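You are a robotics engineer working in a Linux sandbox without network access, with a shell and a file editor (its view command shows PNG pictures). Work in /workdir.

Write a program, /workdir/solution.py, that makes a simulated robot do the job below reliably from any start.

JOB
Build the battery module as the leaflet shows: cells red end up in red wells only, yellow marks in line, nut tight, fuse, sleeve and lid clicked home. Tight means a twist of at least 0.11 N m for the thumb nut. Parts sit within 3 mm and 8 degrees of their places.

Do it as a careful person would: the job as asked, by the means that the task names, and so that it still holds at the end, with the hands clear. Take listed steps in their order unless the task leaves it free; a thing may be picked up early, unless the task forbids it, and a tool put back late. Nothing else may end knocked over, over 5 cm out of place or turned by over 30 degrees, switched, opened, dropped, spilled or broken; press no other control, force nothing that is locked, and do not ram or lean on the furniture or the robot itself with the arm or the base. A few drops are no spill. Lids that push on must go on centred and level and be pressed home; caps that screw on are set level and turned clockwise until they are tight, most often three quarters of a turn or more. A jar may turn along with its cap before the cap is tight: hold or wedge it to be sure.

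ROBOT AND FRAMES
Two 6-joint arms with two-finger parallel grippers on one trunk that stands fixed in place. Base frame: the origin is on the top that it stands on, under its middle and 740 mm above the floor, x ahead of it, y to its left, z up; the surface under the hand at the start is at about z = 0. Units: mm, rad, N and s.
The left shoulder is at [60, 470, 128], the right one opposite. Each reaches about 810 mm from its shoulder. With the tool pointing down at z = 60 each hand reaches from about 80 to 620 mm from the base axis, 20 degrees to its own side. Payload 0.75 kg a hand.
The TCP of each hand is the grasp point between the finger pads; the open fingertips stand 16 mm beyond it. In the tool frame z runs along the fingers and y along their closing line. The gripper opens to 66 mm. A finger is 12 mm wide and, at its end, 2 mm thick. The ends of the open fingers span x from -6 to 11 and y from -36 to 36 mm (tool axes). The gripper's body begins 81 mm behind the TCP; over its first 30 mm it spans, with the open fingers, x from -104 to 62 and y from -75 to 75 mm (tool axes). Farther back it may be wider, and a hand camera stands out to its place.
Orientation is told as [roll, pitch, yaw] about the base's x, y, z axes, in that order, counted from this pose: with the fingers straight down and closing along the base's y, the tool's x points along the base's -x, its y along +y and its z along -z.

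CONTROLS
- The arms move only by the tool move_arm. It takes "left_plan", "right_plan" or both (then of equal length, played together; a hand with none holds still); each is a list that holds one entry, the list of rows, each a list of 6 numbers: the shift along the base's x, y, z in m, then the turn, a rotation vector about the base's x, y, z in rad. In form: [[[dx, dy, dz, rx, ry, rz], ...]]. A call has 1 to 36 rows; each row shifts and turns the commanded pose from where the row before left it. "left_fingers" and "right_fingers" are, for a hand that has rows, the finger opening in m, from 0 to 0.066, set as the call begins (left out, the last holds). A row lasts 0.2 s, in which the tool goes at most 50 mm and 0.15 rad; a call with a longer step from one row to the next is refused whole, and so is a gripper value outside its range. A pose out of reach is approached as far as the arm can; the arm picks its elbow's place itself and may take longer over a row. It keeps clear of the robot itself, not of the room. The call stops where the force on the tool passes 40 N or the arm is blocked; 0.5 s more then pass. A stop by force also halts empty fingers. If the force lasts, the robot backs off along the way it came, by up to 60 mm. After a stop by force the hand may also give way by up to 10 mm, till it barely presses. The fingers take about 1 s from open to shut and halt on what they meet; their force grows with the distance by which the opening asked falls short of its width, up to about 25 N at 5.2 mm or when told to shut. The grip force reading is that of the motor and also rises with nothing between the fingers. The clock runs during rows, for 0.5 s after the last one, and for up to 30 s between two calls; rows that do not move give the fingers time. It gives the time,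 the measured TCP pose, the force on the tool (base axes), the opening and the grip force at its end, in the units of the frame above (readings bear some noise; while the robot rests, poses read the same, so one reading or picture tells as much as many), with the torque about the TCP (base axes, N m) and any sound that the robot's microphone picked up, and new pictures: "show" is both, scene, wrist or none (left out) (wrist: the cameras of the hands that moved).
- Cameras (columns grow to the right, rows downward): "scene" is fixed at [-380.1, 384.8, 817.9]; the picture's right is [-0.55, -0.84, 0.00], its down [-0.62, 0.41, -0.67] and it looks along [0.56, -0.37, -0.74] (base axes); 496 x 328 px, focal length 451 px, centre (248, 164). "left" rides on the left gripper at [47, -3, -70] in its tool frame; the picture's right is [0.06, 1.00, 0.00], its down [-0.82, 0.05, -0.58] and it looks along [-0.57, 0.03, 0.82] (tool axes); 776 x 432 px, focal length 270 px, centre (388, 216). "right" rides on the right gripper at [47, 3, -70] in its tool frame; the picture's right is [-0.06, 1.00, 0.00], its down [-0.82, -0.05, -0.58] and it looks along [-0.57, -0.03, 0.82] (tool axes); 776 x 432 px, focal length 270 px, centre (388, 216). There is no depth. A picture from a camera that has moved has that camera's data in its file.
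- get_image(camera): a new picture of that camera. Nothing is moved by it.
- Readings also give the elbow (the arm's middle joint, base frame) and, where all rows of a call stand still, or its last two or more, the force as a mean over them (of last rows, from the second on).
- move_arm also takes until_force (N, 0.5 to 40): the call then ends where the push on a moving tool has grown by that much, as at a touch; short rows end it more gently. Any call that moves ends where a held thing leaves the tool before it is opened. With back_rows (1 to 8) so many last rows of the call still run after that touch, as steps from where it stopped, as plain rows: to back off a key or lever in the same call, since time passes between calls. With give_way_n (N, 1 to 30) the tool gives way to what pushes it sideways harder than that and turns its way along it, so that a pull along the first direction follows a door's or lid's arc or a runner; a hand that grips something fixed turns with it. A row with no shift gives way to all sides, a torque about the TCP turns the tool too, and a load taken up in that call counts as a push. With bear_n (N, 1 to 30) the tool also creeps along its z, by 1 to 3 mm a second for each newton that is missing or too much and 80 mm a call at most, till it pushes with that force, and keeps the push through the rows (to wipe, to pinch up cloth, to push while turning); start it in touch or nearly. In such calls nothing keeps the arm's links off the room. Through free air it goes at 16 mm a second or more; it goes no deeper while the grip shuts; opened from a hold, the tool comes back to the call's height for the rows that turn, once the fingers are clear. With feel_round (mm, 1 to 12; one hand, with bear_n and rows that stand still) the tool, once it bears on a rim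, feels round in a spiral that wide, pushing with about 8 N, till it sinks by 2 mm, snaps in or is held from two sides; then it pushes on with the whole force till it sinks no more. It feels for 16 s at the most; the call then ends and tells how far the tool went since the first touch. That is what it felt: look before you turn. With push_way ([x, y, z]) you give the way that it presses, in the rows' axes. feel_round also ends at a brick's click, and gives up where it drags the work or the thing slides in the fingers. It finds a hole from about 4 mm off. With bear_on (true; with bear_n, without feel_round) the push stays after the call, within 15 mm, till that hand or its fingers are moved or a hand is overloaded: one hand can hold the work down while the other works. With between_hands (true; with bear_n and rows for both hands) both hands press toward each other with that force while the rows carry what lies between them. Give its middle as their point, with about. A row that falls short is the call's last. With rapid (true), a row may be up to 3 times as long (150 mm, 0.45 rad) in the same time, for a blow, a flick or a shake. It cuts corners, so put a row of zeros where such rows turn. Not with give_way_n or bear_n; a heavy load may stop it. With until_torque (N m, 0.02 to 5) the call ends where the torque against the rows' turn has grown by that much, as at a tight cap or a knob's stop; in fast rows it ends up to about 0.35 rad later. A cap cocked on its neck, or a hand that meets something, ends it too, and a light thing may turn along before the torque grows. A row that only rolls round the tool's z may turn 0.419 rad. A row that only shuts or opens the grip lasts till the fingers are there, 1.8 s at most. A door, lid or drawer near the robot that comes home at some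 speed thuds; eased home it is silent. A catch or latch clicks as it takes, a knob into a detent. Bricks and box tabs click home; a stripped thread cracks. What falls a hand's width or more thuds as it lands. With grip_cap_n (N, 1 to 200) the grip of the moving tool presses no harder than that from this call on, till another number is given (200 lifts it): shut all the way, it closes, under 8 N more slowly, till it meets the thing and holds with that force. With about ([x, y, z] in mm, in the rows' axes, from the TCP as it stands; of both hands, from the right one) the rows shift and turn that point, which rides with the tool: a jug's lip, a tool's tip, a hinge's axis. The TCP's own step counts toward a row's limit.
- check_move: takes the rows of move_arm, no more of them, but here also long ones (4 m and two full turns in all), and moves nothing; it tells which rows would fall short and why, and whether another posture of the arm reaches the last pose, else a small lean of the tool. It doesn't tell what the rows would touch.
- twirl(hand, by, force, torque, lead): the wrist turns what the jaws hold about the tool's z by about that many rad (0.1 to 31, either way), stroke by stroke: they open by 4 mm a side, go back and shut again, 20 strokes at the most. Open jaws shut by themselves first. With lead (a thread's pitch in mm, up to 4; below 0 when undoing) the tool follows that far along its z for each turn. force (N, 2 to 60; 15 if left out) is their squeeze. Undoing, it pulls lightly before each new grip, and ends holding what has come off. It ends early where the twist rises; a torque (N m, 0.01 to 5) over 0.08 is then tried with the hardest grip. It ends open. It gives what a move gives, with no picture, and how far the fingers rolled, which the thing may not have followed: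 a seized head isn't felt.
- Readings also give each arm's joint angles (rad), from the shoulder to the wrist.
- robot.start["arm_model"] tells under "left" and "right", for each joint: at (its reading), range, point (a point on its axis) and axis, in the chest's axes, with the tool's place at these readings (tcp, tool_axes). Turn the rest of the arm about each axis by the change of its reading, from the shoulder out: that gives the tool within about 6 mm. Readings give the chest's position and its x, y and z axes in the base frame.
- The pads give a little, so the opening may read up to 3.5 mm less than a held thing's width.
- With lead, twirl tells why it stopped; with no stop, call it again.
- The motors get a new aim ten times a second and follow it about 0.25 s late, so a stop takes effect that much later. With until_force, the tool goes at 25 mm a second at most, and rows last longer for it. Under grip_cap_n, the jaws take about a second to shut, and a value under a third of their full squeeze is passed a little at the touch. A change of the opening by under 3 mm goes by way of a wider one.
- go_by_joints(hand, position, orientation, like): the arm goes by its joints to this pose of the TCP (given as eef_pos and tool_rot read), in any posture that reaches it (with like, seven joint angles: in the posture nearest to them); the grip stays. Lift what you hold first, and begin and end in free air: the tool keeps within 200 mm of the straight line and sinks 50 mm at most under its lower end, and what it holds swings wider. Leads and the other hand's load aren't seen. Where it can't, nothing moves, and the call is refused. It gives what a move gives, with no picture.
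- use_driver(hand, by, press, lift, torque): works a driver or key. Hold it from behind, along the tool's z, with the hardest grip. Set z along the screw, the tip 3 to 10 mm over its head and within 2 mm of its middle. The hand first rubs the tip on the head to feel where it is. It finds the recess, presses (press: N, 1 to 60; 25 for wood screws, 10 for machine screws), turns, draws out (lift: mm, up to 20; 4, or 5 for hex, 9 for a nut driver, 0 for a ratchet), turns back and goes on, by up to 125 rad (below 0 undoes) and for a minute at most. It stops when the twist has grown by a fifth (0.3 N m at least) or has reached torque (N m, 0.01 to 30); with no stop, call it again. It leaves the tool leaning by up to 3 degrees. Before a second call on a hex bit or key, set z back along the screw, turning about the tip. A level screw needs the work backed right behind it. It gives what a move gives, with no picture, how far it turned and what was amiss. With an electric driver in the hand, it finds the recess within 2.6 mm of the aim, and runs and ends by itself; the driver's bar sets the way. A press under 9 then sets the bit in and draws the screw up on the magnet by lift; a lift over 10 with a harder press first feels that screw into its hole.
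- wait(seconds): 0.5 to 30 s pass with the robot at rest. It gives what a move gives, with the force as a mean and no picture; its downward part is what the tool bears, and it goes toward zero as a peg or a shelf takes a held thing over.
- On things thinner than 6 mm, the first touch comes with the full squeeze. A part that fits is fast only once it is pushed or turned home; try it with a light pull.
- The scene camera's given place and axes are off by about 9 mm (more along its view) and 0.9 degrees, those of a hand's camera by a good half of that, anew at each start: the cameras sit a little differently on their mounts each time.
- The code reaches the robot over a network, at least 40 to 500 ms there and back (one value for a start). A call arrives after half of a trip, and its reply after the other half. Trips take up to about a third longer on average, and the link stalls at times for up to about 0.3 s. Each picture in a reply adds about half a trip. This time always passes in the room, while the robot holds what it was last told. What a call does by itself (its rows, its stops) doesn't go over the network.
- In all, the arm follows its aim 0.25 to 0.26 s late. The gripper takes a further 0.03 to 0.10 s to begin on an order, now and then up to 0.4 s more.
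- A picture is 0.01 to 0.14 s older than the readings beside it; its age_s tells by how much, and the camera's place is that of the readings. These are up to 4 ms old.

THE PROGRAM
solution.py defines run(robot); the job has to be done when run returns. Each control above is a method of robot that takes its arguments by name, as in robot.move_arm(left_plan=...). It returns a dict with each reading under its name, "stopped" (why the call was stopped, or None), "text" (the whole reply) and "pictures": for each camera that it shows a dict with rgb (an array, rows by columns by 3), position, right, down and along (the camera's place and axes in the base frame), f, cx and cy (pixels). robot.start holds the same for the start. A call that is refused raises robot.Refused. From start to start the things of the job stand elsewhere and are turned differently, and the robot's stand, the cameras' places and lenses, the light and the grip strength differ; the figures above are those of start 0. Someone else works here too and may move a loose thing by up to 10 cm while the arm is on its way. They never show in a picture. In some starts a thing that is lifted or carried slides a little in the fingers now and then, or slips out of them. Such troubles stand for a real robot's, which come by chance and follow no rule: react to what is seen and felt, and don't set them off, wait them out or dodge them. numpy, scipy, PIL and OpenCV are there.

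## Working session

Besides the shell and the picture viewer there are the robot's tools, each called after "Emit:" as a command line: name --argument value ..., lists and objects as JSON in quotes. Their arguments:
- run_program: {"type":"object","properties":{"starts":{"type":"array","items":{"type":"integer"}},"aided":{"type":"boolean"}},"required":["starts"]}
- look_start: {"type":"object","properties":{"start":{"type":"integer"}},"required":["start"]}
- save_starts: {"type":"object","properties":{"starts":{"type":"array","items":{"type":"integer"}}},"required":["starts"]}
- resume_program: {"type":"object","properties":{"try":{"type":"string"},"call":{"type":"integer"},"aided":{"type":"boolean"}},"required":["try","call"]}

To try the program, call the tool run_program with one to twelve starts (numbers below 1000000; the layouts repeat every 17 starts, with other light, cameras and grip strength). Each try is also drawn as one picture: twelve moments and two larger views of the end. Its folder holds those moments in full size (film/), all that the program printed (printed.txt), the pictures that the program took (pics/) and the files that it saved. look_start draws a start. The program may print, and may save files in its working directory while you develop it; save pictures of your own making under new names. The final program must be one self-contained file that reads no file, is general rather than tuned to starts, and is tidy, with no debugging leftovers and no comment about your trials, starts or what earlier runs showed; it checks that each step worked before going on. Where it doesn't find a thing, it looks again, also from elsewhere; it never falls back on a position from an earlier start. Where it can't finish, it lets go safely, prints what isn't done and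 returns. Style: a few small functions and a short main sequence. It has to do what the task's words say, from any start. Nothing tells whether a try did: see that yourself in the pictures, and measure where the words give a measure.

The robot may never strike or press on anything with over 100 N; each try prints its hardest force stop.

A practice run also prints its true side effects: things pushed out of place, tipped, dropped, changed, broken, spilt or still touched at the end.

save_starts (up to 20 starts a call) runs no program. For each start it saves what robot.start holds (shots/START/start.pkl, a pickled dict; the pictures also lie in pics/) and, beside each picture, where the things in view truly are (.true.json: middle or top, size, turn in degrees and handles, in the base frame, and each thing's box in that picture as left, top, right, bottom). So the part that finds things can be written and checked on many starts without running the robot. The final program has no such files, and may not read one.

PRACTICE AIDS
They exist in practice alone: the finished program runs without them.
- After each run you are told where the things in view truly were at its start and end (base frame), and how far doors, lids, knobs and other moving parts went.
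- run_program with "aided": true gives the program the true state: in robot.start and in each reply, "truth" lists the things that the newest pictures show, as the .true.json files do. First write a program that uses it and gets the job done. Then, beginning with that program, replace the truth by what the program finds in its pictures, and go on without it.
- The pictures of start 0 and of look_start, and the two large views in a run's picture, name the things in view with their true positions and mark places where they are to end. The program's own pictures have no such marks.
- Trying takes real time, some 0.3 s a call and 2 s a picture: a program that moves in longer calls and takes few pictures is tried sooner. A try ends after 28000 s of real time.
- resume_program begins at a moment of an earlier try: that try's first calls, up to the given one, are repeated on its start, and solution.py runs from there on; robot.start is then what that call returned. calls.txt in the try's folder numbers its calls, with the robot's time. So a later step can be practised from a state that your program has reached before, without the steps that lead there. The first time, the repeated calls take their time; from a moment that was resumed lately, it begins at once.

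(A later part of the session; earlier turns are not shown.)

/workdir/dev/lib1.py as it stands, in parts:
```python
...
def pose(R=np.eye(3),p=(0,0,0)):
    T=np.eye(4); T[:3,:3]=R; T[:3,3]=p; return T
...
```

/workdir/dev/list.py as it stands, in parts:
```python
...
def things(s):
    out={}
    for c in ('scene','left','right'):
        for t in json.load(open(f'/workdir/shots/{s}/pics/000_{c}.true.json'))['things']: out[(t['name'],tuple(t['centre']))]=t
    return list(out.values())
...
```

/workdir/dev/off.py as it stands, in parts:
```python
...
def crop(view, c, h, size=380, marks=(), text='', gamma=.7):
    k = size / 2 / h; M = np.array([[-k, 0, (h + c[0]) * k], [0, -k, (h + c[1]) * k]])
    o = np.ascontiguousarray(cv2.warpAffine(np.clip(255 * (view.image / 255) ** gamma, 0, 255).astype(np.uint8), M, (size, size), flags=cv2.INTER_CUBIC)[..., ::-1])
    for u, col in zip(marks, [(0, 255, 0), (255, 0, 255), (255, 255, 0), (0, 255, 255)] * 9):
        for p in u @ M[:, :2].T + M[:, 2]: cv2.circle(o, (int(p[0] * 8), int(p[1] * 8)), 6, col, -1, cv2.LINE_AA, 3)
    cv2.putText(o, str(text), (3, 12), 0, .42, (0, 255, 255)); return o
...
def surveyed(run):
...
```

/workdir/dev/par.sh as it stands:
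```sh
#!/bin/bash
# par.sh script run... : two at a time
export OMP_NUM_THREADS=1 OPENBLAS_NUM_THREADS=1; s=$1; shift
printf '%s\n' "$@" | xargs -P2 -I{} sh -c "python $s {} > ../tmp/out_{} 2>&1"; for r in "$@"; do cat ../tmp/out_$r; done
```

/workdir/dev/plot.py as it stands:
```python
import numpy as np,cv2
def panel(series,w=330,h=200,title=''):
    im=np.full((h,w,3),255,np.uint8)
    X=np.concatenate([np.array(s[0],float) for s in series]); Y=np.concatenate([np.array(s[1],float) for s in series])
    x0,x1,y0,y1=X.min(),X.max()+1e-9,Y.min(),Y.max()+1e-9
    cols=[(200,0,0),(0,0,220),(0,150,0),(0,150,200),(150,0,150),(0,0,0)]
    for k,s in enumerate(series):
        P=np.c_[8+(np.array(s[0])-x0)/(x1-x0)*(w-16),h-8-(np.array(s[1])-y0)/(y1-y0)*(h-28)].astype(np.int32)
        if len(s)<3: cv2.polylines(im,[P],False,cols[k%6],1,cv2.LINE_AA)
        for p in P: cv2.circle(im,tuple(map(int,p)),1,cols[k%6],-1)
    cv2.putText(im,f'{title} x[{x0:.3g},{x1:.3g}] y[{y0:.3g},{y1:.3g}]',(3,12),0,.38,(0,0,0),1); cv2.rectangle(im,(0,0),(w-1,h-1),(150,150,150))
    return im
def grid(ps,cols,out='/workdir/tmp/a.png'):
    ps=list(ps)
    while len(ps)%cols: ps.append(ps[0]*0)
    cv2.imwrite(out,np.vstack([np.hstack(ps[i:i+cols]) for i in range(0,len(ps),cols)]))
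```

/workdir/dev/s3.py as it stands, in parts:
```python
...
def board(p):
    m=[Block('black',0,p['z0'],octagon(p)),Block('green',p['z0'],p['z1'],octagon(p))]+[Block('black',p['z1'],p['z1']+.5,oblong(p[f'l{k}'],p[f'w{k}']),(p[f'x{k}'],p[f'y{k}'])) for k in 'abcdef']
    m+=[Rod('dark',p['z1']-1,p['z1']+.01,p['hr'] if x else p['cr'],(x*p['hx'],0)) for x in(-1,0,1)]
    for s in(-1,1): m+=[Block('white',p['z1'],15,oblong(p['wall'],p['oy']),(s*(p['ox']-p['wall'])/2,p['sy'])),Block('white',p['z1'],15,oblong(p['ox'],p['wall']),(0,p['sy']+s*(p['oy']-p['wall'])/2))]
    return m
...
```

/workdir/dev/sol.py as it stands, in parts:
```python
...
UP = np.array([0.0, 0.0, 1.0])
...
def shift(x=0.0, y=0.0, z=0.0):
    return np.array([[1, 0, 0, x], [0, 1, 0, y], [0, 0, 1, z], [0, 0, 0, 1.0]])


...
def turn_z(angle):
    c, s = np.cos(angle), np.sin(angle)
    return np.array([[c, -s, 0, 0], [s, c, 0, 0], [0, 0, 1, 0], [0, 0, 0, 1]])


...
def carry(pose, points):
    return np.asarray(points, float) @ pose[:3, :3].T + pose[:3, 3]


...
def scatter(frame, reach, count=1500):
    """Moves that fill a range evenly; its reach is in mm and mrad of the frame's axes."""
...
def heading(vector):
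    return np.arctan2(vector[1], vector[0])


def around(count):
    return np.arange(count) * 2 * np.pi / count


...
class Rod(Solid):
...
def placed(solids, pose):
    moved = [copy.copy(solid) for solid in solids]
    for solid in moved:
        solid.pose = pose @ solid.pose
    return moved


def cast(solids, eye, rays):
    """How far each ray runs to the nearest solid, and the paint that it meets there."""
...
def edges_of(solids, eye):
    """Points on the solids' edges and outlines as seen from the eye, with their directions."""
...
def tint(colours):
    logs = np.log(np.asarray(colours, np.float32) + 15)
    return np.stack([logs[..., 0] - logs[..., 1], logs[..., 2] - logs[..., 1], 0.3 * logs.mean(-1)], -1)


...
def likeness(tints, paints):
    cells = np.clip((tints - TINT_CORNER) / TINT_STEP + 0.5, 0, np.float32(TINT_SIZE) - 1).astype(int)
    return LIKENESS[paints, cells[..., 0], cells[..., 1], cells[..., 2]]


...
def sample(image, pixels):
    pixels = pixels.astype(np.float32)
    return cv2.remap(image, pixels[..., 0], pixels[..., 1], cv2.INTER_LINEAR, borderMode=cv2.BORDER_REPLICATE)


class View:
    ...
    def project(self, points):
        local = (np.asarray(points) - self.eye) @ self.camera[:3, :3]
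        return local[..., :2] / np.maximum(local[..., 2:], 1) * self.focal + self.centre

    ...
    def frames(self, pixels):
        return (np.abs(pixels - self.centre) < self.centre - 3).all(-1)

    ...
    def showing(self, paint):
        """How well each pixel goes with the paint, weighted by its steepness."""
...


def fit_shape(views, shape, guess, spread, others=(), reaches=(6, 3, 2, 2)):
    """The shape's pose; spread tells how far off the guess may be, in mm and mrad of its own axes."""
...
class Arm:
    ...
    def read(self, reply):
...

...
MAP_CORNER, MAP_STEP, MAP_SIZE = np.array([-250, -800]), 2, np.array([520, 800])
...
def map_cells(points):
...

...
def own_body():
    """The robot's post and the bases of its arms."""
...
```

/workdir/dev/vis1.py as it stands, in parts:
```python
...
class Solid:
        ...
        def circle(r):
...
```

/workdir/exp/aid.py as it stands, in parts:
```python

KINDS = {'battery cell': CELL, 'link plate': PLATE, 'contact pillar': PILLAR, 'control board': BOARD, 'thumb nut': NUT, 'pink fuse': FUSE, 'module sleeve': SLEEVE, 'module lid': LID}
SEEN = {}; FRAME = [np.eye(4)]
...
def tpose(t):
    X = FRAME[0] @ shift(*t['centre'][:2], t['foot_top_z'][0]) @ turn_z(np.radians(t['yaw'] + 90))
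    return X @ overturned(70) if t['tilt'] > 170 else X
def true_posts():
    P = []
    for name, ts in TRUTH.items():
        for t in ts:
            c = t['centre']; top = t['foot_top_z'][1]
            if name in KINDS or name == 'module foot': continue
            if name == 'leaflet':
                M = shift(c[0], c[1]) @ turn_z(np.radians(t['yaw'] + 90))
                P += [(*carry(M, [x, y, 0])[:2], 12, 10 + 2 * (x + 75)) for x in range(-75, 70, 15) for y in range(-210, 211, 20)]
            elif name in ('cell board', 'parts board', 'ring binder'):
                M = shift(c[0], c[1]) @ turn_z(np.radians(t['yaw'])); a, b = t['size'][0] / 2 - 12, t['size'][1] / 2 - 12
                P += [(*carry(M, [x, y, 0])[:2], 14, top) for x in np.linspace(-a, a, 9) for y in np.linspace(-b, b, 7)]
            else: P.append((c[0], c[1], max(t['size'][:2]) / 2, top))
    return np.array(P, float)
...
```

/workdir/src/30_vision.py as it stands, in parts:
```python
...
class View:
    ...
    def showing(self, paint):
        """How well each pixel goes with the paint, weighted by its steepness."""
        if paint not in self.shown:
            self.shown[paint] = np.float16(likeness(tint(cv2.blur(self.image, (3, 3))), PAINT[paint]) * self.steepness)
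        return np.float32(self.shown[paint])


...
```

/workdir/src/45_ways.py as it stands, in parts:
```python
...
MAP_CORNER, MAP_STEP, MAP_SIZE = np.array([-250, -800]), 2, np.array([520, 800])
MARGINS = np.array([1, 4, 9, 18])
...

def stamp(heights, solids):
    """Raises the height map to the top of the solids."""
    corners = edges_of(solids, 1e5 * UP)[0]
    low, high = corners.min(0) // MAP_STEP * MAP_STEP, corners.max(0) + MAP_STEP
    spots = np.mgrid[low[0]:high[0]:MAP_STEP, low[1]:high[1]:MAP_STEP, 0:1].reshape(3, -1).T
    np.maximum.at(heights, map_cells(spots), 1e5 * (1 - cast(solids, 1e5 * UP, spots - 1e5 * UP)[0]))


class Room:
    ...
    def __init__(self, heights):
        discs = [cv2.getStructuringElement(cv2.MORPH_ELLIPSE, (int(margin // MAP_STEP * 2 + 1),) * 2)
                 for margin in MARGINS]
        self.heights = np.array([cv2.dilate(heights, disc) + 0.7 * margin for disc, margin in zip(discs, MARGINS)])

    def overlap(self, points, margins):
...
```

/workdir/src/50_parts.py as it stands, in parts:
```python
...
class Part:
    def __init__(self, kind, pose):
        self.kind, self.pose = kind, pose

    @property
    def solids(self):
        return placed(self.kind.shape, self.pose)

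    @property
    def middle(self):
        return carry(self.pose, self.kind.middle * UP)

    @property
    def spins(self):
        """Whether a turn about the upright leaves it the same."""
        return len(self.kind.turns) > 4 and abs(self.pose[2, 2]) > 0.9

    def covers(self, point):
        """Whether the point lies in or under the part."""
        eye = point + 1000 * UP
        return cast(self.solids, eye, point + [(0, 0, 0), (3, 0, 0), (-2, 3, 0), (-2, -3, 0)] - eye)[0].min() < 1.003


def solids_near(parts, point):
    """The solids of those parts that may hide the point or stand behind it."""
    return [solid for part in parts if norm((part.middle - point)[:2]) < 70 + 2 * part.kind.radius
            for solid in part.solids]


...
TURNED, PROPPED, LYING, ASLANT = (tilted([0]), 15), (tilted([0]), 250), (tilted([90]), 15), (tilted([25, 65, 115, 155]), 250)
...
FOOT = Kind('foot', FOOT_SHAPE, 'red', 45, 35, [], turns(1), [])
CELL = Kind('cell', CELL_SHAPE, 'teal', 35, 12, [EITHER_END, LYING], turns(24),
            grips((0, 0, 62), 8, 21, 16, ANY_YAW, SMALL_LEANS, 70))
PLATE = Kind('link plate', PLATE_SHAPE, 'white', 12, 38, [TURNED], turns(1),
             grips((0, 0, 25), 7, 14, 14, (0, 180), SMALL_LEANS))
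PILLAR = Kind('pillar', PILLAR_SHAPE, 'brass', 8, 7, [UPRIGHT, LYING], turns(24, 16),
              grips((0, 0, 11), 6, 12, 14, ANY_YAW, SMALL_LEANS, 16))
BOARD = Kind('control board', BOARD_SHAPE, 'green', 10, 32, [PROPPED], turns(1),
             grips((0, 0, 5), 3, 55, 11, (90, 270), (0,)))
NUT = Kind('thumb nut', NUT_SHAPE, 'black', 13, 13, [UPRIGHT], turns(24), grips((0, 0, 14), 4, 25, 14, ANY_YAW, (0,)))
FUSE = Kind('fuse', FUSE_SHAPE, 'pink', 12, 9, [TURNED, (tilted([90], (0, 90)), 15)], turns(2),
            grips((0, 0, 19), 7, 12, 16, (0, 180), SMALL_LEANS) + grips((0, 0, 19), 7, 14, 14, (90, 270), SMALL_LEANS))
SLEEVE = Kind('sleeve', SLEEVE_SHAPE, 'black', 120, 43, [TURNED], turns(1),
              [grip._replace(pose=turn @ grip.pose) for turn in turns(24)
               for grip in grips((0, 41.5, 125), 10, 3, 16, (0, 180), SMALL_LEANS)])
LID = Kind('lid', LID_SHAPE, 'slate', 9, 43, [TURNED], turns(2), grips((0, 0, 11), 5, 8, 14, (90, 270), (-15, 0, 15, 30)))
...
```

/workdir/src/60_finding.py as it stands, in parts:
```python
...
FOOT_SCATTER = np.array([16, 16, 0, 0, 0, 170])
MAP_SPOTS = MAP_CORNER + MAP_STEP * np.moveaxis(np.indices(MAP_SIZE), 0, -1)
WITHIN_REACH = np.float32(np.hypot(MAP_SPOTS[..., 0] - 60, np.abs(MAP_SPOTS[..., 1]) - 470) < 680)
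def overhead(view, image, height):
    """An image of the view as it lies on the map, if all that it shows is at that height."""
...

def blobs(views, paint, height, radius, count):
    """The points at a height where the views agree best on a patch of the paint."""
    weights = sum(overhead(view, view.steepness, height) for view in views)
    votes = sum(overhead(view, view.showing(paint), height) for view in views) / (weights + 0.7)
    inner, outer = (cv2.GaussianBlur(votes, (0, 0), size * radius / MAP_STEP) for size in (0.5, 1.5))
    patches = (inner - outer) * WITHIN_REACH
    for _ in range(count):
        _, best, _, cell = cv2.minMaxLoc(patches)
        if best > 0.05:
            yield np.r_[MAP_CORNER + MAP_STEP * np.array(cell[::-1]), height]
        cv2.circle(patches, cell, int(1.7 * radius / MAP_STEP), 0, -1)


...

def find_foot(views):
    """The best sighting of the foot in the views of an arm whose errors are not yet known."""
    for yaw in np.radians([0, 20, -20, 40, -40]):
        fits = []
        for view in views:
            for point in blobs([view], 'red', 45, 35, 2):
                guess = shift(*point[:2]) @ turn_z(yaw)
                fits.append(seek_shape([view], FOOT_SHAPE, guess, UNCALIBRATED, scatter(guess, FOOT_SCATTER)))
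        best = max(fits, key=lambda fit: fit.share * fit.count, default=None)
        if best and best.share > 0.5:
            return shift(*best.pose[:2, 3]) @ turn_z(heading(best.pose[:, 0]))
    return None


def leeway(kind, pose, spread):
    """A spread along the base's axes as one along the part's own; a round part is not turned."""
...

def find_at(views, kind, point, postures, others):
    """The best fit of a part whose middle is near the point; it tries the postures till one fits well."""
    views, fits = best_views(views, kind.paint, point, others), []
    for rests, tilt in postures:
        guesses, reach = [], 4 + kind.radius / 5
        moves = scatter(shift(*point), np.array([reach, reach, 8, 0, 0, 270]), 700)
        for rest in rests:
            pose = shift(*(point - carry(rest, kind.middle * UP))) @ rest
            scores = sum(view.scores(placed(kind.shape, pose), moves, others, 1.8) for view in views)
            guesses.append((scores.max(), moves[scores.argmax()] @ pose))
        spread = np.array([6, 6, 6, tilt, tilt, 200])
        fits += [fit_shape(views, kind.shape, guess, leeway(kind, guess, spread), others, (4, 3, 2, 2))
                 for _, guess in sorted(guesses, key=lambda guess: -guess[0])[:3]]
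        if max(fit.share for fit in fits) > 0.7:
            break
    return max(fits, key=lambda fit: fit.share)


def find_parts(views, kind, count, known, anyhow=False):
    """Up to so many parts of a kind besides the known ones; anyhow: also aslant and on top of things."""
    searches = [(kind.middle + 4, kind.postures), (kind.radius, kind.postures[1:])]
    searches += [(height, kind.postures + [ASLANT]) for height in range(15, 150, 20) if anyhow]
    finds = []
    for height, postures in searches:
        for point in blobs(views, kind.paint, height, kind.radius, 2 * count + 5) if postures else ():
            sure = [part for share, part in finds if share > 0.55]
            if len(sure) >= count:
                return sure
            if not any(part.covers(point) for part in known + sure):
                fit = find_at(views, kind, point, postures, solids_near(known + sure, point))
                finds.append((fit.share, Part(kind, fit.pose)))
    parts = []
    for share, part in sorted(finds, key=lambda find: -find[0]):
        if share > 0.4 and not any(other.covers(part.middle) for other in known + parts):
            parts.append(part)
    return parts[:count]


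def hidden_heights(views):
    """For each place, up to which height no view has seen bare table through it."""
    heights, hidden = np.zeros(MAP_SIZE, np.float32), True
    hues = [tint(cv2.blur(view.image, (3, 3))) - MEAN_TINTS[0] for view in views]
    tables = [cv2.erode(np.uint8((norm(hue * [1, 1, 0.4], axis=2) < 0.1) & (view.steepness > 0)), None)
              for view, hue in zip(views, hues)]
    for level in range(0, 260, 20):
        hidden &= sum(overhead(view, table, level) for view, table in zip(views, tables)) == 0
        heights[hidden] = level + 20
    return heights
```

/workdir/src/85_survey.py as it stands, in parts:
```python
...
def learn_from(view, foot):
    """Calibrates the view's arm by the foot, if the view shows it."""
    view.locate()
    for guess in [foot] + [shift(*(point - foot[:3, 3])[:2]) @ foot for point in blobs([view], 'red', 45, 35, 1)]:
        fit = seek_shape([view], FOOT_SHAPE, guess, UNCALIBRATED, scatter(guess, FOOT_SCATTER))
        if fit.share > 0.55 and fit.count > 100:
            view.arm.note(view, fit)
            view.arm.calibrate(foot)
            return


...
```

View /workdir/tmp/a.png

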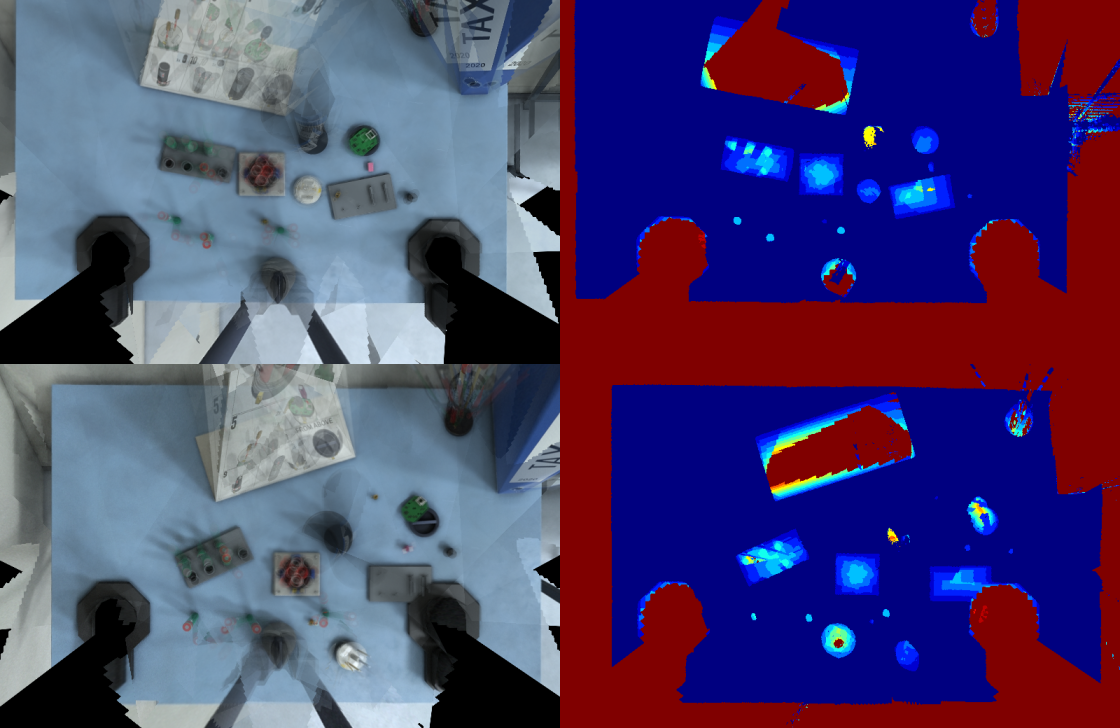

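```bash
cd /workdir && python - <<'E'
p='/workdir/src/60_finding.py'; s=open(p).read()
a=s.index("def blobs("); b=s.index("def find_foot(")
s=s[:a]+'''def blobs(views, paint, heights, radius, count):
    """The points where the views agree best on a patch of the paint at each of the heights."""
    votes = np.min([sum(overhead(view, view.showing(paint), height) for view in views)
                    / (sum(overhead(view, view.steepness, height) for view in views) + 0.7) for height in heights], 0)
    inner, outer = (cv2.GaussianBlur(votes, (0, 0), size * radius / MAP_STEP) for size in (0.5, 1.5))
    patches = (inner - outer) * WITHIN_REACH
    for _ in range(count):
        _, best, _, cell = cv2.minMaxLoc(patches)
        if best > 0.05:
            yield np.r_[MAP_CORNER + MAP_STEP * np.array(cell[::-1]), sum(heights) / len(heights)]
        cv2.circle(patches, cell, int(1.7 * radius / MAP_STEP), 0, -1)


def best_views(views, kind, point, others):
    """The views that show a part at the point best."""
    corners = point + np.array(list(itertools.product((-0.7, 0.7), repeat=3))) * [kind.radius, kind.radius, kind.middle]

    def worth(view):
        open_way = view.frames(view.project(corners)) & (cast(others + view.fingers, view.eye, corners - view.eye)[0] > 0.97)
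        shown = sample(view.steepness + view.showing(kind.paint), view.project(point)[None, None])[0, 0]
        return (0.1 + open_way.mean()) ** 2 * shown / norm(point - view.eye)

    return sorted(views, key=worth, reverse=True)[:3]


def agreement(views, part, others):
    """How well all views show the part's colours where it is thought to be."""
    points = edges_of(part.solids, 1e4 * UP)[0]
    points, alike = (0.35 * part.middle + 0.65 * points)[::len(points) // 40], [np.zeros(5)]
    for view in views:
        pixels = view.project(points)
        if view.frames(pixels).any():
            depths, paints = cast(part.solids, view.eye, points - view.eye)
            shown = view.frames(pixels) & (sample(view.steepness, pixels[None])[0] > 0)
            shown &= depths < cast(others, view.eye, points - view.eye)[0]
            alike.append(likeness(tint(sample(view.image, pixels[None])[0]), paints)[shown])
    return np.concatenate(alike).mean()


'''+s[b:]
s=s.replace("blobs([view], 'red', 45, 35, 2)","blobs([view], 'red', [45], 35, 2)").replace("best_views(views, kind.paint, point, others)","best_views(views, kind, point, others)")
a=s.index("def find_parts("); b=s.index("def hidden_heights(")
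s=s[:a]+'''def find_parts(views, kind, count, known, anyhow=False):
    """Up to so many parts of a kind besides the known ones; anyhow: also aslant and on top of things."""
    span = max(kind.middle - 19, 0)
    searches = [({kind.middle + 4 - span, kind.middle + 4 + span}, kind.postures), ([kind.radius], kind.postures[1:])]
    searches += [([height], kind.postures + [ASLANT]) for height in range(15, 150, 20) if anyhow]
    finds = []
    for heights, postures in searches:
        for point in blobs(views, kind.paint, heights, kind.radius, 2 * count + 5) if postures else ():
            sure = [part for worth, part in finds if worth > SURE]
            if len(sure) >= count:
                return sure
            if not any(part.covers(point) for part in known + sure):
                others = solids_near(known + sure, point)
                fit = find_at(views, kind, point, postures, others)
                part = Part(kind, fit.pose)
                finds.append((fit.share * agreement(views, part, others), part))
    parts = []
    for worth, part in sorted(finds, key=lambda find: -find[0]):
        if worth > LIKELY and not any(other.covers(part.middle) for other in known + parts):
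            parts.append(part)
    return parts[:count]


'''+s[b:]
s=s.replace("MAP_SPOTS =","SURE, LIKELY = 0.3, 0.15\nMAP_SPOTS =",1)
open(p,'w').write(s)
p='/workdir/src/85_survey.py'; s=open(p).read()
s=s.replace("'red', 45, 35, 1","'red', [45], 35, 1"); open(p,'w').write(s)
p='/workdir/src/50_parts.py'; s=open(p).read()
s=s.replace("'black', 120, 43, [TURNED]","'black', 65, 43, [TURNED]"); open(p,'w').write(s)
E
cd dev; cat > c3.py <<'E'
from off import *
KINDS = {'module sleeve': SLEEVE,'battery cell': CELL, 'link plate': PLATE, 'control board': BOARD, 'module lid': LID,'thumb nut': NUT,'contact pillar': PILLAR,  'pink fuse': FUSE }
_fa=sol.find_at; _ag=sol.agreement; TR=[]
def fa(views,kind,point,*a):
    f=_fa(views,kind,point,*a); TR.append([point,f]); return f
def ag(*a):
    x=_ag(*a); TR[-1].append(x); return x
sol.find_at=fa; sol.agreement=ag
for run in sys.argv[1:]:
    L,V,foot,T=surveyed(run); known=[Part(FOOT,foot)]; print(run)
    if os.environ.get('SWEEP'): V=V[:16]
    for name,kind in KINDS.items():
        t0=time.time(); TR.clear(); ts=[t for t in T if t['name']==name]
        ps=find_parts(V,kind,len(ts)+int(os.environ.get('MORE',0)),known); out=[]
        for p in ps:
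            t=min(ts,key=lambda t:norm(p.middle[:2]-t['centre'][:2])); f,g=[(f,g) for _,f,g in TR if f.pose is p.pose][0]; d=p.middle[:2]-t['centre'][:2]
            if norm(d)<14: known.append(p)
            tilt=np.degrees(np.arccos(np.clip(p.pose[2,2],-1,1))); yaw=(np.degrees(heading(p.pose[:,0]))-t['yaw']-90+180)%360-180; z=edges_of(p.solids,1e4*UP)[0][:,2].min()-t['foot_top_z'][0]-10*(kind is PLATE)
            if len(kind.turns)==2: yaw=(yaw+90)%180-90
            out.append(f"{100*f.share:.0f}*{100*g:.0f}"+(f" BAD{p.middle.round()}" if norm(d)>14 else '')+(f" z{z:.0f}" if abs(z)>3 else '')+(f" tilt{tilt:.0f}/{t['tilt']}" if abs(tilt-t['tilt'])>3 or t['tilt']%180 else '')+(f" yaw{yaw:.0f}" if len(kind.turns)<4 and abs(yaw)>4 else ''))
        print(f"  {kind.name[:6]} {len(ps)}/{len(ts)} {time.time()-t0:.0f}s",'; '.join(out),'| rej',' '.join([f"{100*f.share:.0f}*{100*g:.0f}" for _,f,g in sorted(TR,key=lambda r:-r[1].share*r[2]) if not any(f.pose is p.pose for p in ps)][:3]))
E
SWEEP=1 MORE=1 ./par.sh c3.py 018_start{1,9,14,16}
```

```text
018_start1
  sleeve 2/1 6s 98*60 yaw-112; 34*73 BAD[10.  9. 60.] z-5 yaw-17 | rej 35*47 28*46 24*55
  cell 7/7 17s 93*61; 77*68; 64*73; 56*76; 63*67; 74*52; 40*49 BAD[361. 227.  41.] z22 tilt90/180 | rej 31*44 29*41 25*44
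  link p 2/1 6s 94*82; 35*64 BAD[ 224. -278.   15.] yaw105 | rej 21*73 16*76 15*74
  contro 1/1 1s 56*67 | rej 
  lid 2/1 5s 20*76 BAD[-254.  180.    9.] yaw36; 30*50 BAD[  35. -401.    4.] z-5 | rej 27*53 24*51 18*61
  thumb  2/1 0s 97*72; 51*68 BAD[ 304. -669.   18.] z5 | rej 23*84
  pillar 2/2 5s 74*54; 67*45 z7 tilt90/0 | rej 43*57 62*23 55*24
  fuse 2/1 3s 96*80 z4 tilt90/90 yaw37; 61*71 z8 tilt90/90 yaw38 | rej 
018_start9
  sleeve 2/1 6s 90*54 yaw150; 40*67 BAD[17. 14. 75.] z9 yaw-57 | rej 26*49 19*58 20*45
  cell 7/7 14s 77*63; 88*52; 84*54; 57*74; 56*69; 49*73 z4; 47*54 z8 | rej 33*53 35*48 33*45
  link p 2/1 6s 50*70 z3; 24*69 BAD[432. 181.   7.] z-5 yaw-128 | rej 21*81 23*69 20*69
  contro 1/1 2s 49*43 tilt23/25 | rej 4*3
  lid 2/1 5s 84*65 z-4; 28*59 BAD[-257. -159.   10.] yaw77 | rej 21*72 19*51 19*52
  thumb  2/1 0s 60*67; 41*75 BAD[ 604. -532.    8.] z-5 | rej 31*71
  pillar 3/2 8s 71*53; 56*51; 47*37 BAD[566. 234.   9.] tilt90/0 | rej 62*47 51*45 45*50
  fuse 1/1 5s 62*50 yaw-7 | rej 44*45 18*10 30*4
018_start14
  sleeve 1/1 5s 30*67 BAD[12. 11. 71.] z6 yaw66 | rej 20*60 17*50 17*41
  cell 5/7 19s 82*55 z4; 55*78 z6; 54*68; 50*71; 54*36 z12 | rej 44*32 27*41 37*25
  link p 2/1 7s 92*72; 28*64 BAD[ 268. -387.   11.] yaw-17 | rej 22*73 16*73 13*72
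  contro 1/1 2s 40*56 z4 tilt8/14 | rej 3*9
  lid 2/1 4s 94*61; 23*70 BAD[-253.  175.    6.] z-3 yaw-23 | rej 26*47 18*62 18*55
  thumb  2/1 1s 91*58; 46*71 BAD[299. 121.  20.] z7 | rej 43*69 28*73 24*85
  pillar 3/2 6s 61*46; 65*32 z-3; 56*28 BAD[491. -33.  15.] z7 | rej 54*42 53*42 53*42
  fuse 1/1 3s 92*58 | rej 35*34 17*46 17*16
018_start16
  sleeve 2/1 5s 39*62 BAD[ 6.  3. 60.] z-6 yaw172; 39*61 BAD[382. -73.  70.] z4 yaw22 | rej 23*54 20*58 23*37
  cell 7/7 16s 87*58; 70*63; 86*50; 63*67; 62*66; 55*63; 40*40 BAD[326. 276.  20.] tilt90/0 | rej 38*36 40*32 29*38
  link p 1/1 6s 24*76 BAD[491. 350.   4.] z-8 yaw178 | rej 22*67 21*67 25*55
  contro 1/1 1s 47*46 z7 tilt12/18 | rej 
  lid 2/1 5s 76*65; 42*51 BAD[383. -87.   5.] z-5 yaw11 | rej 32*50 37*40 20*66
  thumb  2/1 0s 83*58; 55*76 BAD[ 310. -658.   19.] z6 | rej 
  pillar 3/2 2s 73*56; 73*55 z4 tilt90/90; 82*80 | rej 49*35
  fuse 1/1 2s 87*61 | rej 47*26 24*16
```

```bash
cd /workdir/dev; cat > c4.py <<'E'
from off import *
P=[]
for run,name,kind in [('018_start14','module sleeve',SLEEVE),('018_start16','link plate',PLATE),('018_start14','cell board',CELL)]:
    L,V,foot,T=surveyed(run); V=V[:16]; t=[t for t in T if t['name']==name][0]; c=np.r_[t['centre'][:2],kind.middle]
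    span=max(kind.middle-19,0); hs={kind.middle+4-span,kind.middle+4+span}
    print(name,c,[p[:2].tolist() for p in blobs(V,kind.paint,hs,kind.radius,12)],[t['centre'][:2] for t in T if t['name']=='battery cell'] if kind is CELL else '')
    votes=np.min([sum(overhead(v,v.showing(kind.paint),h) for v in V)/(sum(overhead(v,v.steepness,h) for v in V)+.7) for h in hs],0)
    i,j=[k[0] for k in map_cells(c[None])]; a=np.pad(votes,75)[i:i+150,j:j+150][::-1,::-1]
    P.append(cv2.resize(cv2.applyColorMap(np.uint8(np.clip(a*350,0,255)),cv2.COLORMAP_JET),(300,300)))
    for v in best_views(V,kind,c,[]): P.append(crop(v,v.project(c),90,300,text=V.index(v)))
grid(P,4)
E
python c4.py
```

```text
module sleeve [ 382. -238.   65.] [[346.0, 240.0], [14.0, 6.0], [386.0, -216.0], [404.0, 672.0], [144.0, 404.0], [166.0, 512.0], [118.0, -364.0], [272.0, -298.0], [296.0, -404.0], [476.0, 678.0], [476.0, -760.0], [536.0, -800.0]] 
link plate [414.  34.  12.] [[354.0, 210.0], [36.0, -384.0], [316.0, -274.0], [502.0, 356.0], [466.0, 790.0], [-152.0, 410.0], [-90.0, 708.0], [312.0, -210.0], [94.0, -552.0], [240.0, 98.0], [244.0, 6.0], [56.0, 756.0]] 
cell board [351. 178.  35.] [[402.0, 240.0], [370.0, 146.0], [386.0, 194.0], [316.0, 168.0], [154.0, 320.0], [134.0, 132.0], [192.0, -124.0], [138.0, 302.0], [204.0, -154.0], [368.0, 126.0], [420.0, 250.0], [406.0, 196.0]] [[135.0, 316.0], [128.0, 146.0], [400.0, 241.0], [318.0, 163.0], [367.0, 146.0], [194.0, -140.0], [384.0, 194.0]]
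```

View /workdir/tmp/a.png

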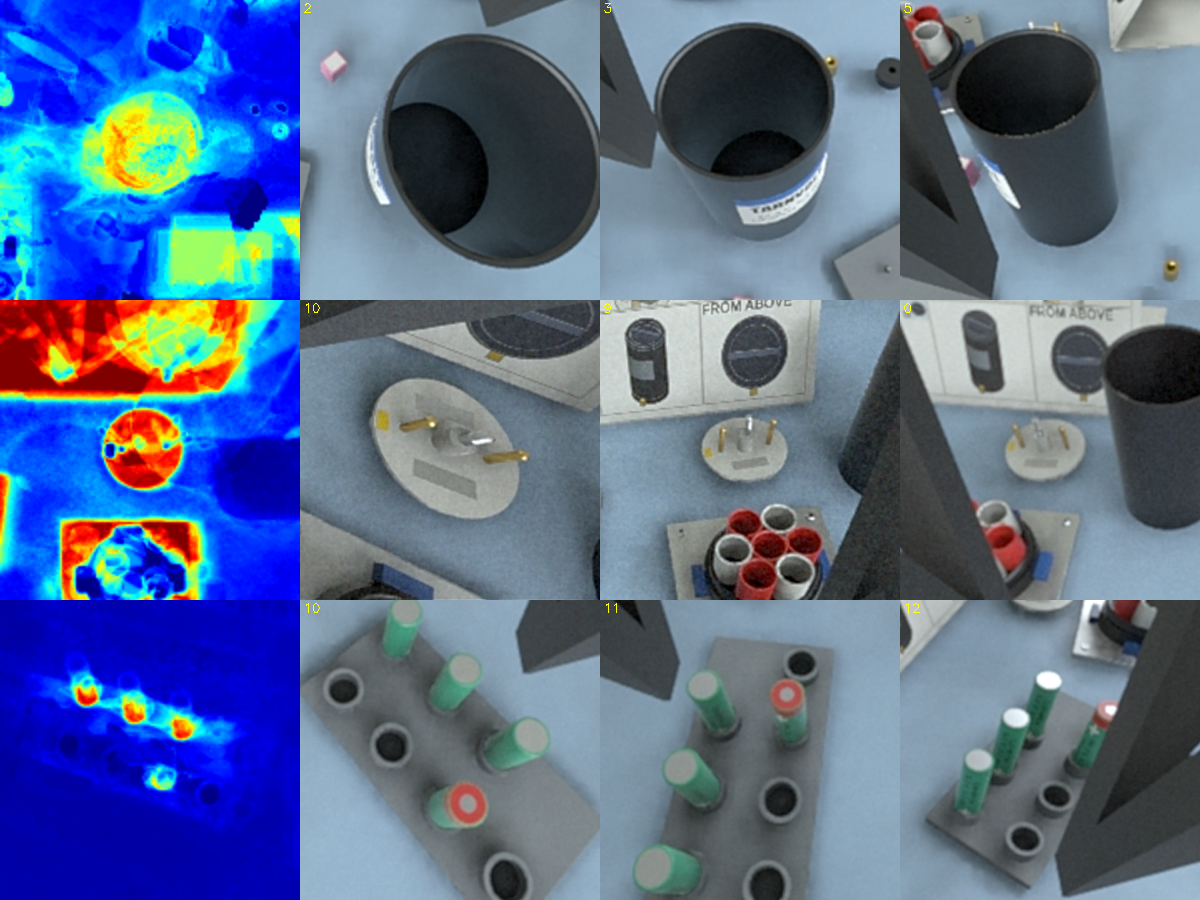

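```bash
cd /workdir && python - <<'E'
p='/workdir/src/60_finding.py'; s=open(p).read()
a=s.index("def blobs("); b=s.index("def best_views(")
s=s[:a]+'''def blobs(views, paint, heights, radius, count, where=WITHIN_REACH):
    """The points where the views agree best on a round patch of the paint at each of the heights."""
    votes = np.min([sum(overhead(view, view.showing(paint), height) for view in views)
                    / (sum(overhead(view, view.steepness, height) for view in views) + 0.7) for height in heights], 0)
    votes, patches = cv2.GaussianBlur(votes, (0, 0), 1.2), 0
    for angle in around(16):
        inner, outer = (np.roll(votes, np.rint(size * turn_z(angle)[:2, 0] / MAP_STEP).astype(int), (0, 1))
                        for size in (radius - 7, radius + 6))
        patches += np.sqrt(np.maximum(inner - outer, 0)) * where / 16
    for _ in range(count):
        _, best, _, cell = cv2.minMaxLoc(patches)
        if best > 0.15:
            yield np.r_[MAP_CORNER + MAP_STEP * np.array(cell[::-1]), sum(heights) / len(heights)]
        cv2.circle(patches, cell, int(1.7 * radius / MAP_STEP), 0, -1)


'''+s[b:]
a=s.index("def agreement("); b=s.index("def find_foot(")
s=s[:a]+s[b:]
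a=s.index("def find_at("); b=s.index("def hidden_heights(")
s=s[:a]+'''def likeliest(views, shape, pose, point, others):
    """The pose near the given one in which the shape's edges match the views best, after its score."""
    for reach, blur in (([16, 16, 7, 0, 0, 270], 2.6), ([5, 5, 4, 0, 0, 130], 1.5)):
        moves = scatter(shift(*point), np.array(reach), 400)
        scores = sum(view.scores(placed(shape, pose), moves, others, blur) for view in views)
        pose = moves[scores.argmax()] @ pose
    return scores.max(), pose


def find_at(views, kind, point, postures, others):
    """The best fit of a part whose middle is near the point; it tries the postures till one fits well."""
    views, fits = best_views(views, kind, point, others), []
    for rests, tilt in postures:
        poses = [shift(*(point - carry(rest, kind.middle * UP))) @ rest for rest in rests]
        scene = others + Part(kind, poses[0]).holder
        guesses = sorted((likeliest(views, kind.shape, pose, point, scene) for pose in poses), key=lambda guess: -guess[0])
        spread = np.array([6, 6, 6, tilt, tilt, 200])
        fits += [fit_shape(views, kind.shape, guess, leeway(kind, guess, spread), scene, (4, 3, 2, 2))
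                 for _, guess in guesses[:3]]
        if max(fit.share for fit in fits) > SURE:
            break
    return max(fits, key=lambda fit: fit.share)


def find_parts(views, kind, count, known, where, anyhow=False):
    """Up to so many parts of a kind besides the known ones; anyhow: also aslant and on top of things."""
    span = max(kind.middle - 19, 0)
    searches = [({kind.middle + 4 - span, kind.middle + 4 + span}, kind.postures), ([kind.radius], kind.postures[1:])]
    searches += [([height], kind.postures + [ASLANT]) for height in range(15, 150, 20) if anyhow]
    finds = []
    for heights, postures in searches:
        for point in blobs(views, kind.paint, heights, kind.radius, count + 5, where) if postures else ():
            sure = [part for share, part in finds if share > SURE]
            if len(sure) >= count:
                return sure
            if not any(part.covers(point) for part in known + sure):
                fit = find_at(views, kind, point, postures, solids_near(known + sure, point))
                part = Part(kind, fit.pose)
                if not any(other.covers(part.middle) for other in known + sure):
                    finds.append((fit.share, part))
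    parts = []
    for share, part in sorted(finds, key=lambda find: -find[0]):
        if share > LIKELY and not any(other.covers(part.middle) for other in parts):
            parts.append(part)
    return parts[:count]


'''+s[b:]
s=s.replace("SURE, LIKELY = 0.3, 0.15","SURE, LIKELY = 0.62, 0.36")
s+='''

def chart(views):
    """The heights of the robot and of all tall things on the table, the table's extent and its bare places."""
    hidden, own = hidden_heights(views), np.zeros(MAP_SIZE, np.float32)
    stamp(own, own_body())
    bare = cv2.morphologyEx(np.uint8(hidden == 0), cv2.MORPH_OPEN, disc(20))
    table = cv2.fillConvexPoly(0 * bare, cv2.convexHull(cv2.findNonZero(bare)), 1)
    tall = cv2.morphologyEx(np.uint8(hidden > 230), cv2.MORPH_CLOSE, disc(8)) & table & (cv2.dilate(own, disc(30)) == 0)
    tall = cv2.morphologyEx(tall, cv2.MORPH_OPEN, disc(48))
    return np.maximum(own, hidden * cv2.dilate(tall, disc(26))), table, bare
'''
open(p,'w').write(s)
p='/workdir/src/45_ways.py'; s=open(p).read()
s=s.replace('''def stamp(''','''def disc(radius):
    return cv2.getStructuringElement(cv2.MORPH_ELLIPSE, (int(radius // MAP_STEP * 2 + 1),) * 2)


def stamp(''')
s=s.replace('''        discs = [cv2.getStructuringElement(cv2.MORPH_ELLIPSE, (int(margin // MAP_STEP * 2 + 1),) * 2)
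                 for margin in MARGINS]
        self.heights = np.array([cv2.dilate(heights, disc) + 0.7 * margin for disc, margin in zip(discs, MARGINS)])
''','''        self.heights = np.array([cv2.dilate(heights, disc(margin)) + 0.7 * margin for margin in MARGINS])
''')
open(p,'w').write(s)
p='/workdir/src/50_parts.py'; s=open(p).read()
s=s.replace('''    def covers(self, point):''','''    @property
    def holder(self):
        """A screen for the end of a standing cell that may be in a socket of the cell board."""
        return [Rod('finger', -9, 24, 45, self.middle[:2])] if self.kind is CELL and self.spins else []

    def covers(self, point):''')
open(p,'w').write(s)
p='/workdir/dev/c3.py'; s=open(p).read()
s=s.replace("_ag=sol.agreement; ","").replace("TR.append([point,f])","TR.append([point,f,1])").replace("; sol.agreement=ag","").replace("*{100*g:.0f}","")
s=s.replace(",known); out",",known,where); out").replace("    for name,kind in","    fixed,table,bare=chart(V); where=WITHIN_REACH*table*(fixed<30)\n    for name,kind in")
open(p,'w').write(s)
E
cd dev; SWEEP=1 MORE=1 ./par.sh c3.py 018_start{1,2,5,9,14,16}
```

```text
018_start1
  sleeve 1/1 5s 98 yaw-111 | rej 28 22 22
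  cell 8/7 10s 95; 89; 85; 77; 77; 63; 51 BAD[360. 227.  43.] z25 tilt90/180; 44 z-5 | rej 87 52 39
  link p 1/1 6s 94 | rej 28 21 20
  contro 1/1 6s 67 | rej 5 4 4
  lid 0/1 4s  | rej 94 29 28
  thumb  2/1 0s 97; 47 BAD[ 668. -412.   23.] z10 | rej 38 33 22
  pillar 3/2 2s 77; 69; 68 BAD[310. 333.   6.] tilt90/0 | rej 68 23
  fuse 2/1 6s 97 z4 tilt90/90 yaw37; 53 BAD[313. 329.   6.] tilt90/90 yaw21 | rej 97 1 0
018_start2
  sleeve 1/1 5s 96 yaw151 | rej 26 23 23
  cell 8/7 7s 94; 86; 82; 80; 76; 67; 67; 47 BAD[356. 333.  19.] tilt90/180 | rej 87 82 71
  link p 1/1 4s 97 | rej 25 22 17
  contro 1/1 5s 53 tilt18/18 | rej 10 10 9
  lid 2/1 5s 97; 47 BAD[326. 353.   8.] yaw-34 | rej 34 34 28
  thumb  2/1 0s 95; 59 BAD[323. 368.  15.] | rej 51 43 29
  pillar 2/2 2s 91 tilt90/90; 84 tilt90/90 | rej 
  fuse 1/1 8s 86 | rej 84 60 54
018_start5
  sleeve 2/1 5s 88 yaw-129; 41 BAD[ 227. -494.   64.] yaw21 | rej 39 39 33
  cell 8/7 7s 93; 91; 87; 86; 80; 74; 70; 36 BAD[ 433. -424.   38.] z28 tilt90/0 | rej 86 78 78
  link p 1/1 6s 97 | rej 36 33 31
  contro 1/1 7s 60 tilt23/23 | rej 17 16 14
  lid 2/1 5s 93; 47 BAD[ 649. -669.    3.] z-6 yaw-78 | rej 42 36 35
  thumb  2/1 1s 95; 56 BAD[ 477. -460.   20.] z7 | rej 53 39 38
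  pillar 3/2 2s 75; 69; 67 BAD[281. 127.   6.] tilt90/0 | rej 77 74 72
  fuse 2/1 10s 96 yaw5; 39 BAD[  16. -168.    7.] tilt90/0 yaw-70 | rej 96 93 58
018_start9
  sleeve 1/1 5s 88 yaw-158 | rej 29 25 20
  cell 8/7 9s 92; 83 z3; 80; 76; 73; 72; 67; 40 BAD[ 698. -534.   46.] z11 | rej 95 53 36
  link p 1/1 4s 58 yaw14 | rej 29 28 23
  contro 1/1 7s 50 tilt23/25 | rej 13 12 11
  lid 2/1 4s 95 z-4; 40 BAD[  36. -401.    7.] yaw49 | rej 39 37 33
  thumb  2/1 1s 60; 45 BAD[ 633. -541.   20.] z7 | rej 54 33 24
  pillar 3/2 4s 71; 57 z-4 tilt90/0; 47 BAD[575. 230.   2.] z-4 tilt90/0 | rej 56 55 54
  fuse 2/1 10s 65 yaw-6; 37 BAD[-10. 187.  -1.] z-7 tilt90/0 yaw-67 | rej 34 31 29
018_start14
  sleeve 1/1 5s 99 yaw180 | rej 23 20 19
  cell 7/7 11s 91 z3; 89; 87; 87 z4; 86 z4; 68; 60 | rej 89 81 58
  link p 1/1 5s 92 | rej 27 20 20
  contro 1/1 7s 40 z4 tilt8/14 | rej 9 7 6
  lid 1/1 5s 95 | rej 31 30 29
  thumb  2/1 0s 90; 52 BAD[ 255. -757.    9.] z-4 | rej 35 16
  pillar 2/2 3s 64; 61 z-3 | rej 50 47 32
  fuse 1/1 12s 93 | rej 93 93 44
018_start16
  sleeve 1/1 6s 69 yaw6 | rej 33 32 22
  cell 8/7 9s 94; 92; 89; 82; 79; 78; 64; 39 BAD[ 326. -358.   38.] tilt180/0 | rej 85 74 62
  link p 1/1 6s 85 | rej 29 28 26
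  contro 1/1 6s 48 z6 tilt11/18 | rej 11 10 8
  lid 2/1 5s 74; 46 BAD[355. 348.   3.] z-6 yaw42 | rej 43 34 28
  thumb  2/1 1s 85; 49 BAD[ 302. -669.   18.] z5 | rej 45 45 44
  pillar 3/2 3s 79 BAD[326. 375.   6.] tilt90/0; 79 z4 tilt90/90; 73 | rej 80 79 72
  fuse 1/1 9s 86 | rej 85 77 45
```

```bash
cd /workdir && python - <<'E'
p='/workdir/src/50_parts.py'; s=open(p).read()
a=s.index("    def covers(self"); b=s.index("def solids_near")
s=s[:a]+'''    def covers(self, point):
        x, y, z = carry(inv(self.pose), point)
        return np.hypot(x, y) < self.kind.radius + 3 and abs(z - self.kind.middle) < self.kind.middle + 3


'''+s[b:]
open(p,'w').write(s)
p='/workdir/src/60_finding.py'; s=open(p).read()
s=s.replace("            yield np.r_[MAP_CORNER","            BEST[0] = best\n            yield np.r_[MAP_CORNER").replace("SURE, LIKELY =","BEST = [0]\nSURE, LIKELY =")
open(p,'w').write(s)
p='/workdir/src/30_vision.py'; s=open(p).read()
s=s.replace("PAINT[paint]) * self.steepness)","PAINT[paint]) ** 2 * self.steepness)")
open(p,'w').write(s)
p='/workdir/dev/c3.py'; s=open(p).read()
s=s.replace("TR.append([point,f,1])","TR.append([point,f,sol.BEST[0]])").replace("{100*f.share:.0f}","{100*f.share:.0f}*{100*g:.0f}").replace("if not any(f.pose is p.pose for p in ps)][:3]","if not any(norm(Part(kind,f.pose).middle-p.middle)<20 for p in ps)][:2]")
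open(p,'w').write(s)
E
cd dev; SWEEP=1 MORE=1 ./par.sh c3.py 018_start{1,2,5,9,14,16} | cut -c1-200
```

```text
018_start1
  sleeve 2/1 5s 98*33 yaw-111; 50*23 BAD[ 721. -411.   70.] z5 yaw166 | rej 19*36 21*25
  cell 8/7 10s 95*44; 89*54; 85*51; 78*41; 77*47; 65*40; 48*39 z-7; 44*25 BAD[361. 227.  41.] z22 tilt90/180 | rej 29*41 23*25
  link p 1/1 6s 94*80 | rej 28*35 23*42
  contro 1/1 2s 67*55 | rej 
  lid 1/1 4s 37*25 BAD[ 253. -283.   11.] yaw67 | rej 28*27 28*27
  thumb  2/1 1s 97*68; 38*48 BAD[ 666. -413.   15.] | rej 36*50 37*49
  pillar 3/2 2s 77*52; 69*62; 56*39 BAD[247.  52.  18.] z12 tilt90/0 | rej 
  fuse 1/1 5s 97*69 z4 tilt90/90 yaw37 | rej 
018_start2
  sleeve 2/1 5s 96*34 yaw151; 42*21 BAD[ 719. -403.   79.] z14 yaw147 | rej 31*22 22*24
  cell 8/7 9s 86*52; 82*41; 80*51; 80*38; 76*29; 67*44; 67*41; 40*37 BAD[357. 334.  18.] tilt90/180 | rej 31*26 29*28
  link p 2/1 7s 97*76; 38*42 BAD[268.  99.   6.] z-6 yaw-21 | rej 29*36 22*43
  contro 1/1 3s 53*54 tilt18/18 | rej 9*16
  lid 2/1 4s 98*62; 40*26 BAD[314. 228.   6.] z-3 yaw-10 | rej 39*24 31*26
  thumb  2/1 0s 95*61; 51*47 BAD[ 322. -663.   24.] z11 | rej 43*50 36*48
  pillar 3/2 3s 91*69 tilt90/90; 84*66 tilt90/90; 65*34 BAD[249.  56.  15.] z11 tilt90/90 | rej 
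  fuse 1/1 4s 86*51 | rej 60*16 26*15
018_start5
  sleeve 2/1 6s 88*27 yaw-161; 42*22 BAD[24. 12. 78.] z13 yaw-39 | rej 36*24 36*21
  cell 7/7 7s 91*53; 87*51; 85*53; 85*40; 80*48; 74*51; 70*41 | rej 32*43 29*32
  link p 1/1 7s 97*75 | rej 36*38 31*44
  contro 1/1 1s 58*50 tilt23/23 | rej 
  lid 2/1 4s 93*45; 47*26 BAD[ 649. -669.    3.] z-6 yaw-78 | rej 42*27 37*25
  thumb  2/1 1s 96*55; 59*42 BAD[ 690. -576.    9.] z-4 | rej 56*45 50*43
  pillar 3/2 2s 69*67; 75*64; 64*30 BAD[ 200. -150.   15.] z9 tilt90/0 | rej 
  fuse 1/1 6s 95*70 | rej 32*21 30*20
018_start9
  sleeve 1/1 5s 94*34 yaw158 | rej 30*28 30*23
  cell 8/7 9s 92*34; 83*57 z3; 80*48; 76*56; 73*53; 72*48; 70*41; 39*20 BAD[252. 196.  44.] z25 tilt90/180 | rej 33*35 22*48
  link p 1/1 7s 56*59 yaw14 | rej 29*44 28*40
  contro 1/1 2s 50*57 tilt23/25 | rej 
  lid 2/1 4s 95*51 z-4; 44*25 BAD[ 540. -134.   17.] z8 yaw13 | rej 39*28 37*28
  thumb  2/1 1s 60*62; 44*48 BAD[ 596. -528.   19.] z6 | rej 50*45 28*45
  pillar 3/2 8s 71*59; 66*27 BAD[144. -50.  21.] z15 tilt90/0; 58*25 BAD[ 728. -499.   13.] z7 tilt90/0 | rej 57*60 56*58
  fuse 2/1 10s 65*50 yaw-6; 37*22 BAD[-10. 187.  -1.] z-7 tilt90/0 yaw-67 | rej 31*22 33*18
018_start14
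  sleeve 1/1 6s 99*29 yaw180 | rej 21*35 23*23
  cell 7/7 12s 91*58 z3; 86*42 z4; 86*50 z4; 86*40; 85*52; 68*35; 60*34 | rej 26*67 31*26
  link p 1/1 6s 92*69 | rej 27*36 22*41
  contro 1/1 1s 40*55 z4 tilt8/14 | rej 
  lid 1/1 4s 94*52 | rej 30*29 27*28
  thumb  2/1 1s 90*47; 42*49 BAD[362. 274.  13.] | rej 50*46 39*45
  pillar 3/2 2s 64*55; 63*51 z-3; 63*31 BAD[242. -50.  18.] z13 tilt90/0 | rej 
  fuse 1/1 7s 93*53 | rej 17*15
018_start16
  sleeve 2/1 5s 80*33 yaw-38; 59*18 BAD[420.  42.  75.] z10 yaw-71 | rej 31*22 22*28
  cell 8/7 8s 94*30; 92*37; 89*47; 82*43; 80*50; 79*42; 64*38; 47*23 BAD[381. 271.  43.] z24 tilt90/180 | rej 38*29 34*24
  link p 1/1 7s 85*63 | rej 33*40 28*45
  contro 1/1 3s 48*46 z6 tilt11/18 | rej 10*17
  lid 2/1 4s 74*65; 41*26 BAD[333. 221.   3.] z-6 yaw-17 | rej 37*24 36*24
  thumb  2/1 0s 85*55; 65*47 BAD[ 335. -328.   12.] | rej 45*50
  pillar 3/2 1s 73*61; 79*59 z4 tilt90/90; 68*40 BAD[241.  54.  18.] z12 tilt90/0 | rej 
  fuse 1/1 2s 86*53 | rej 
```

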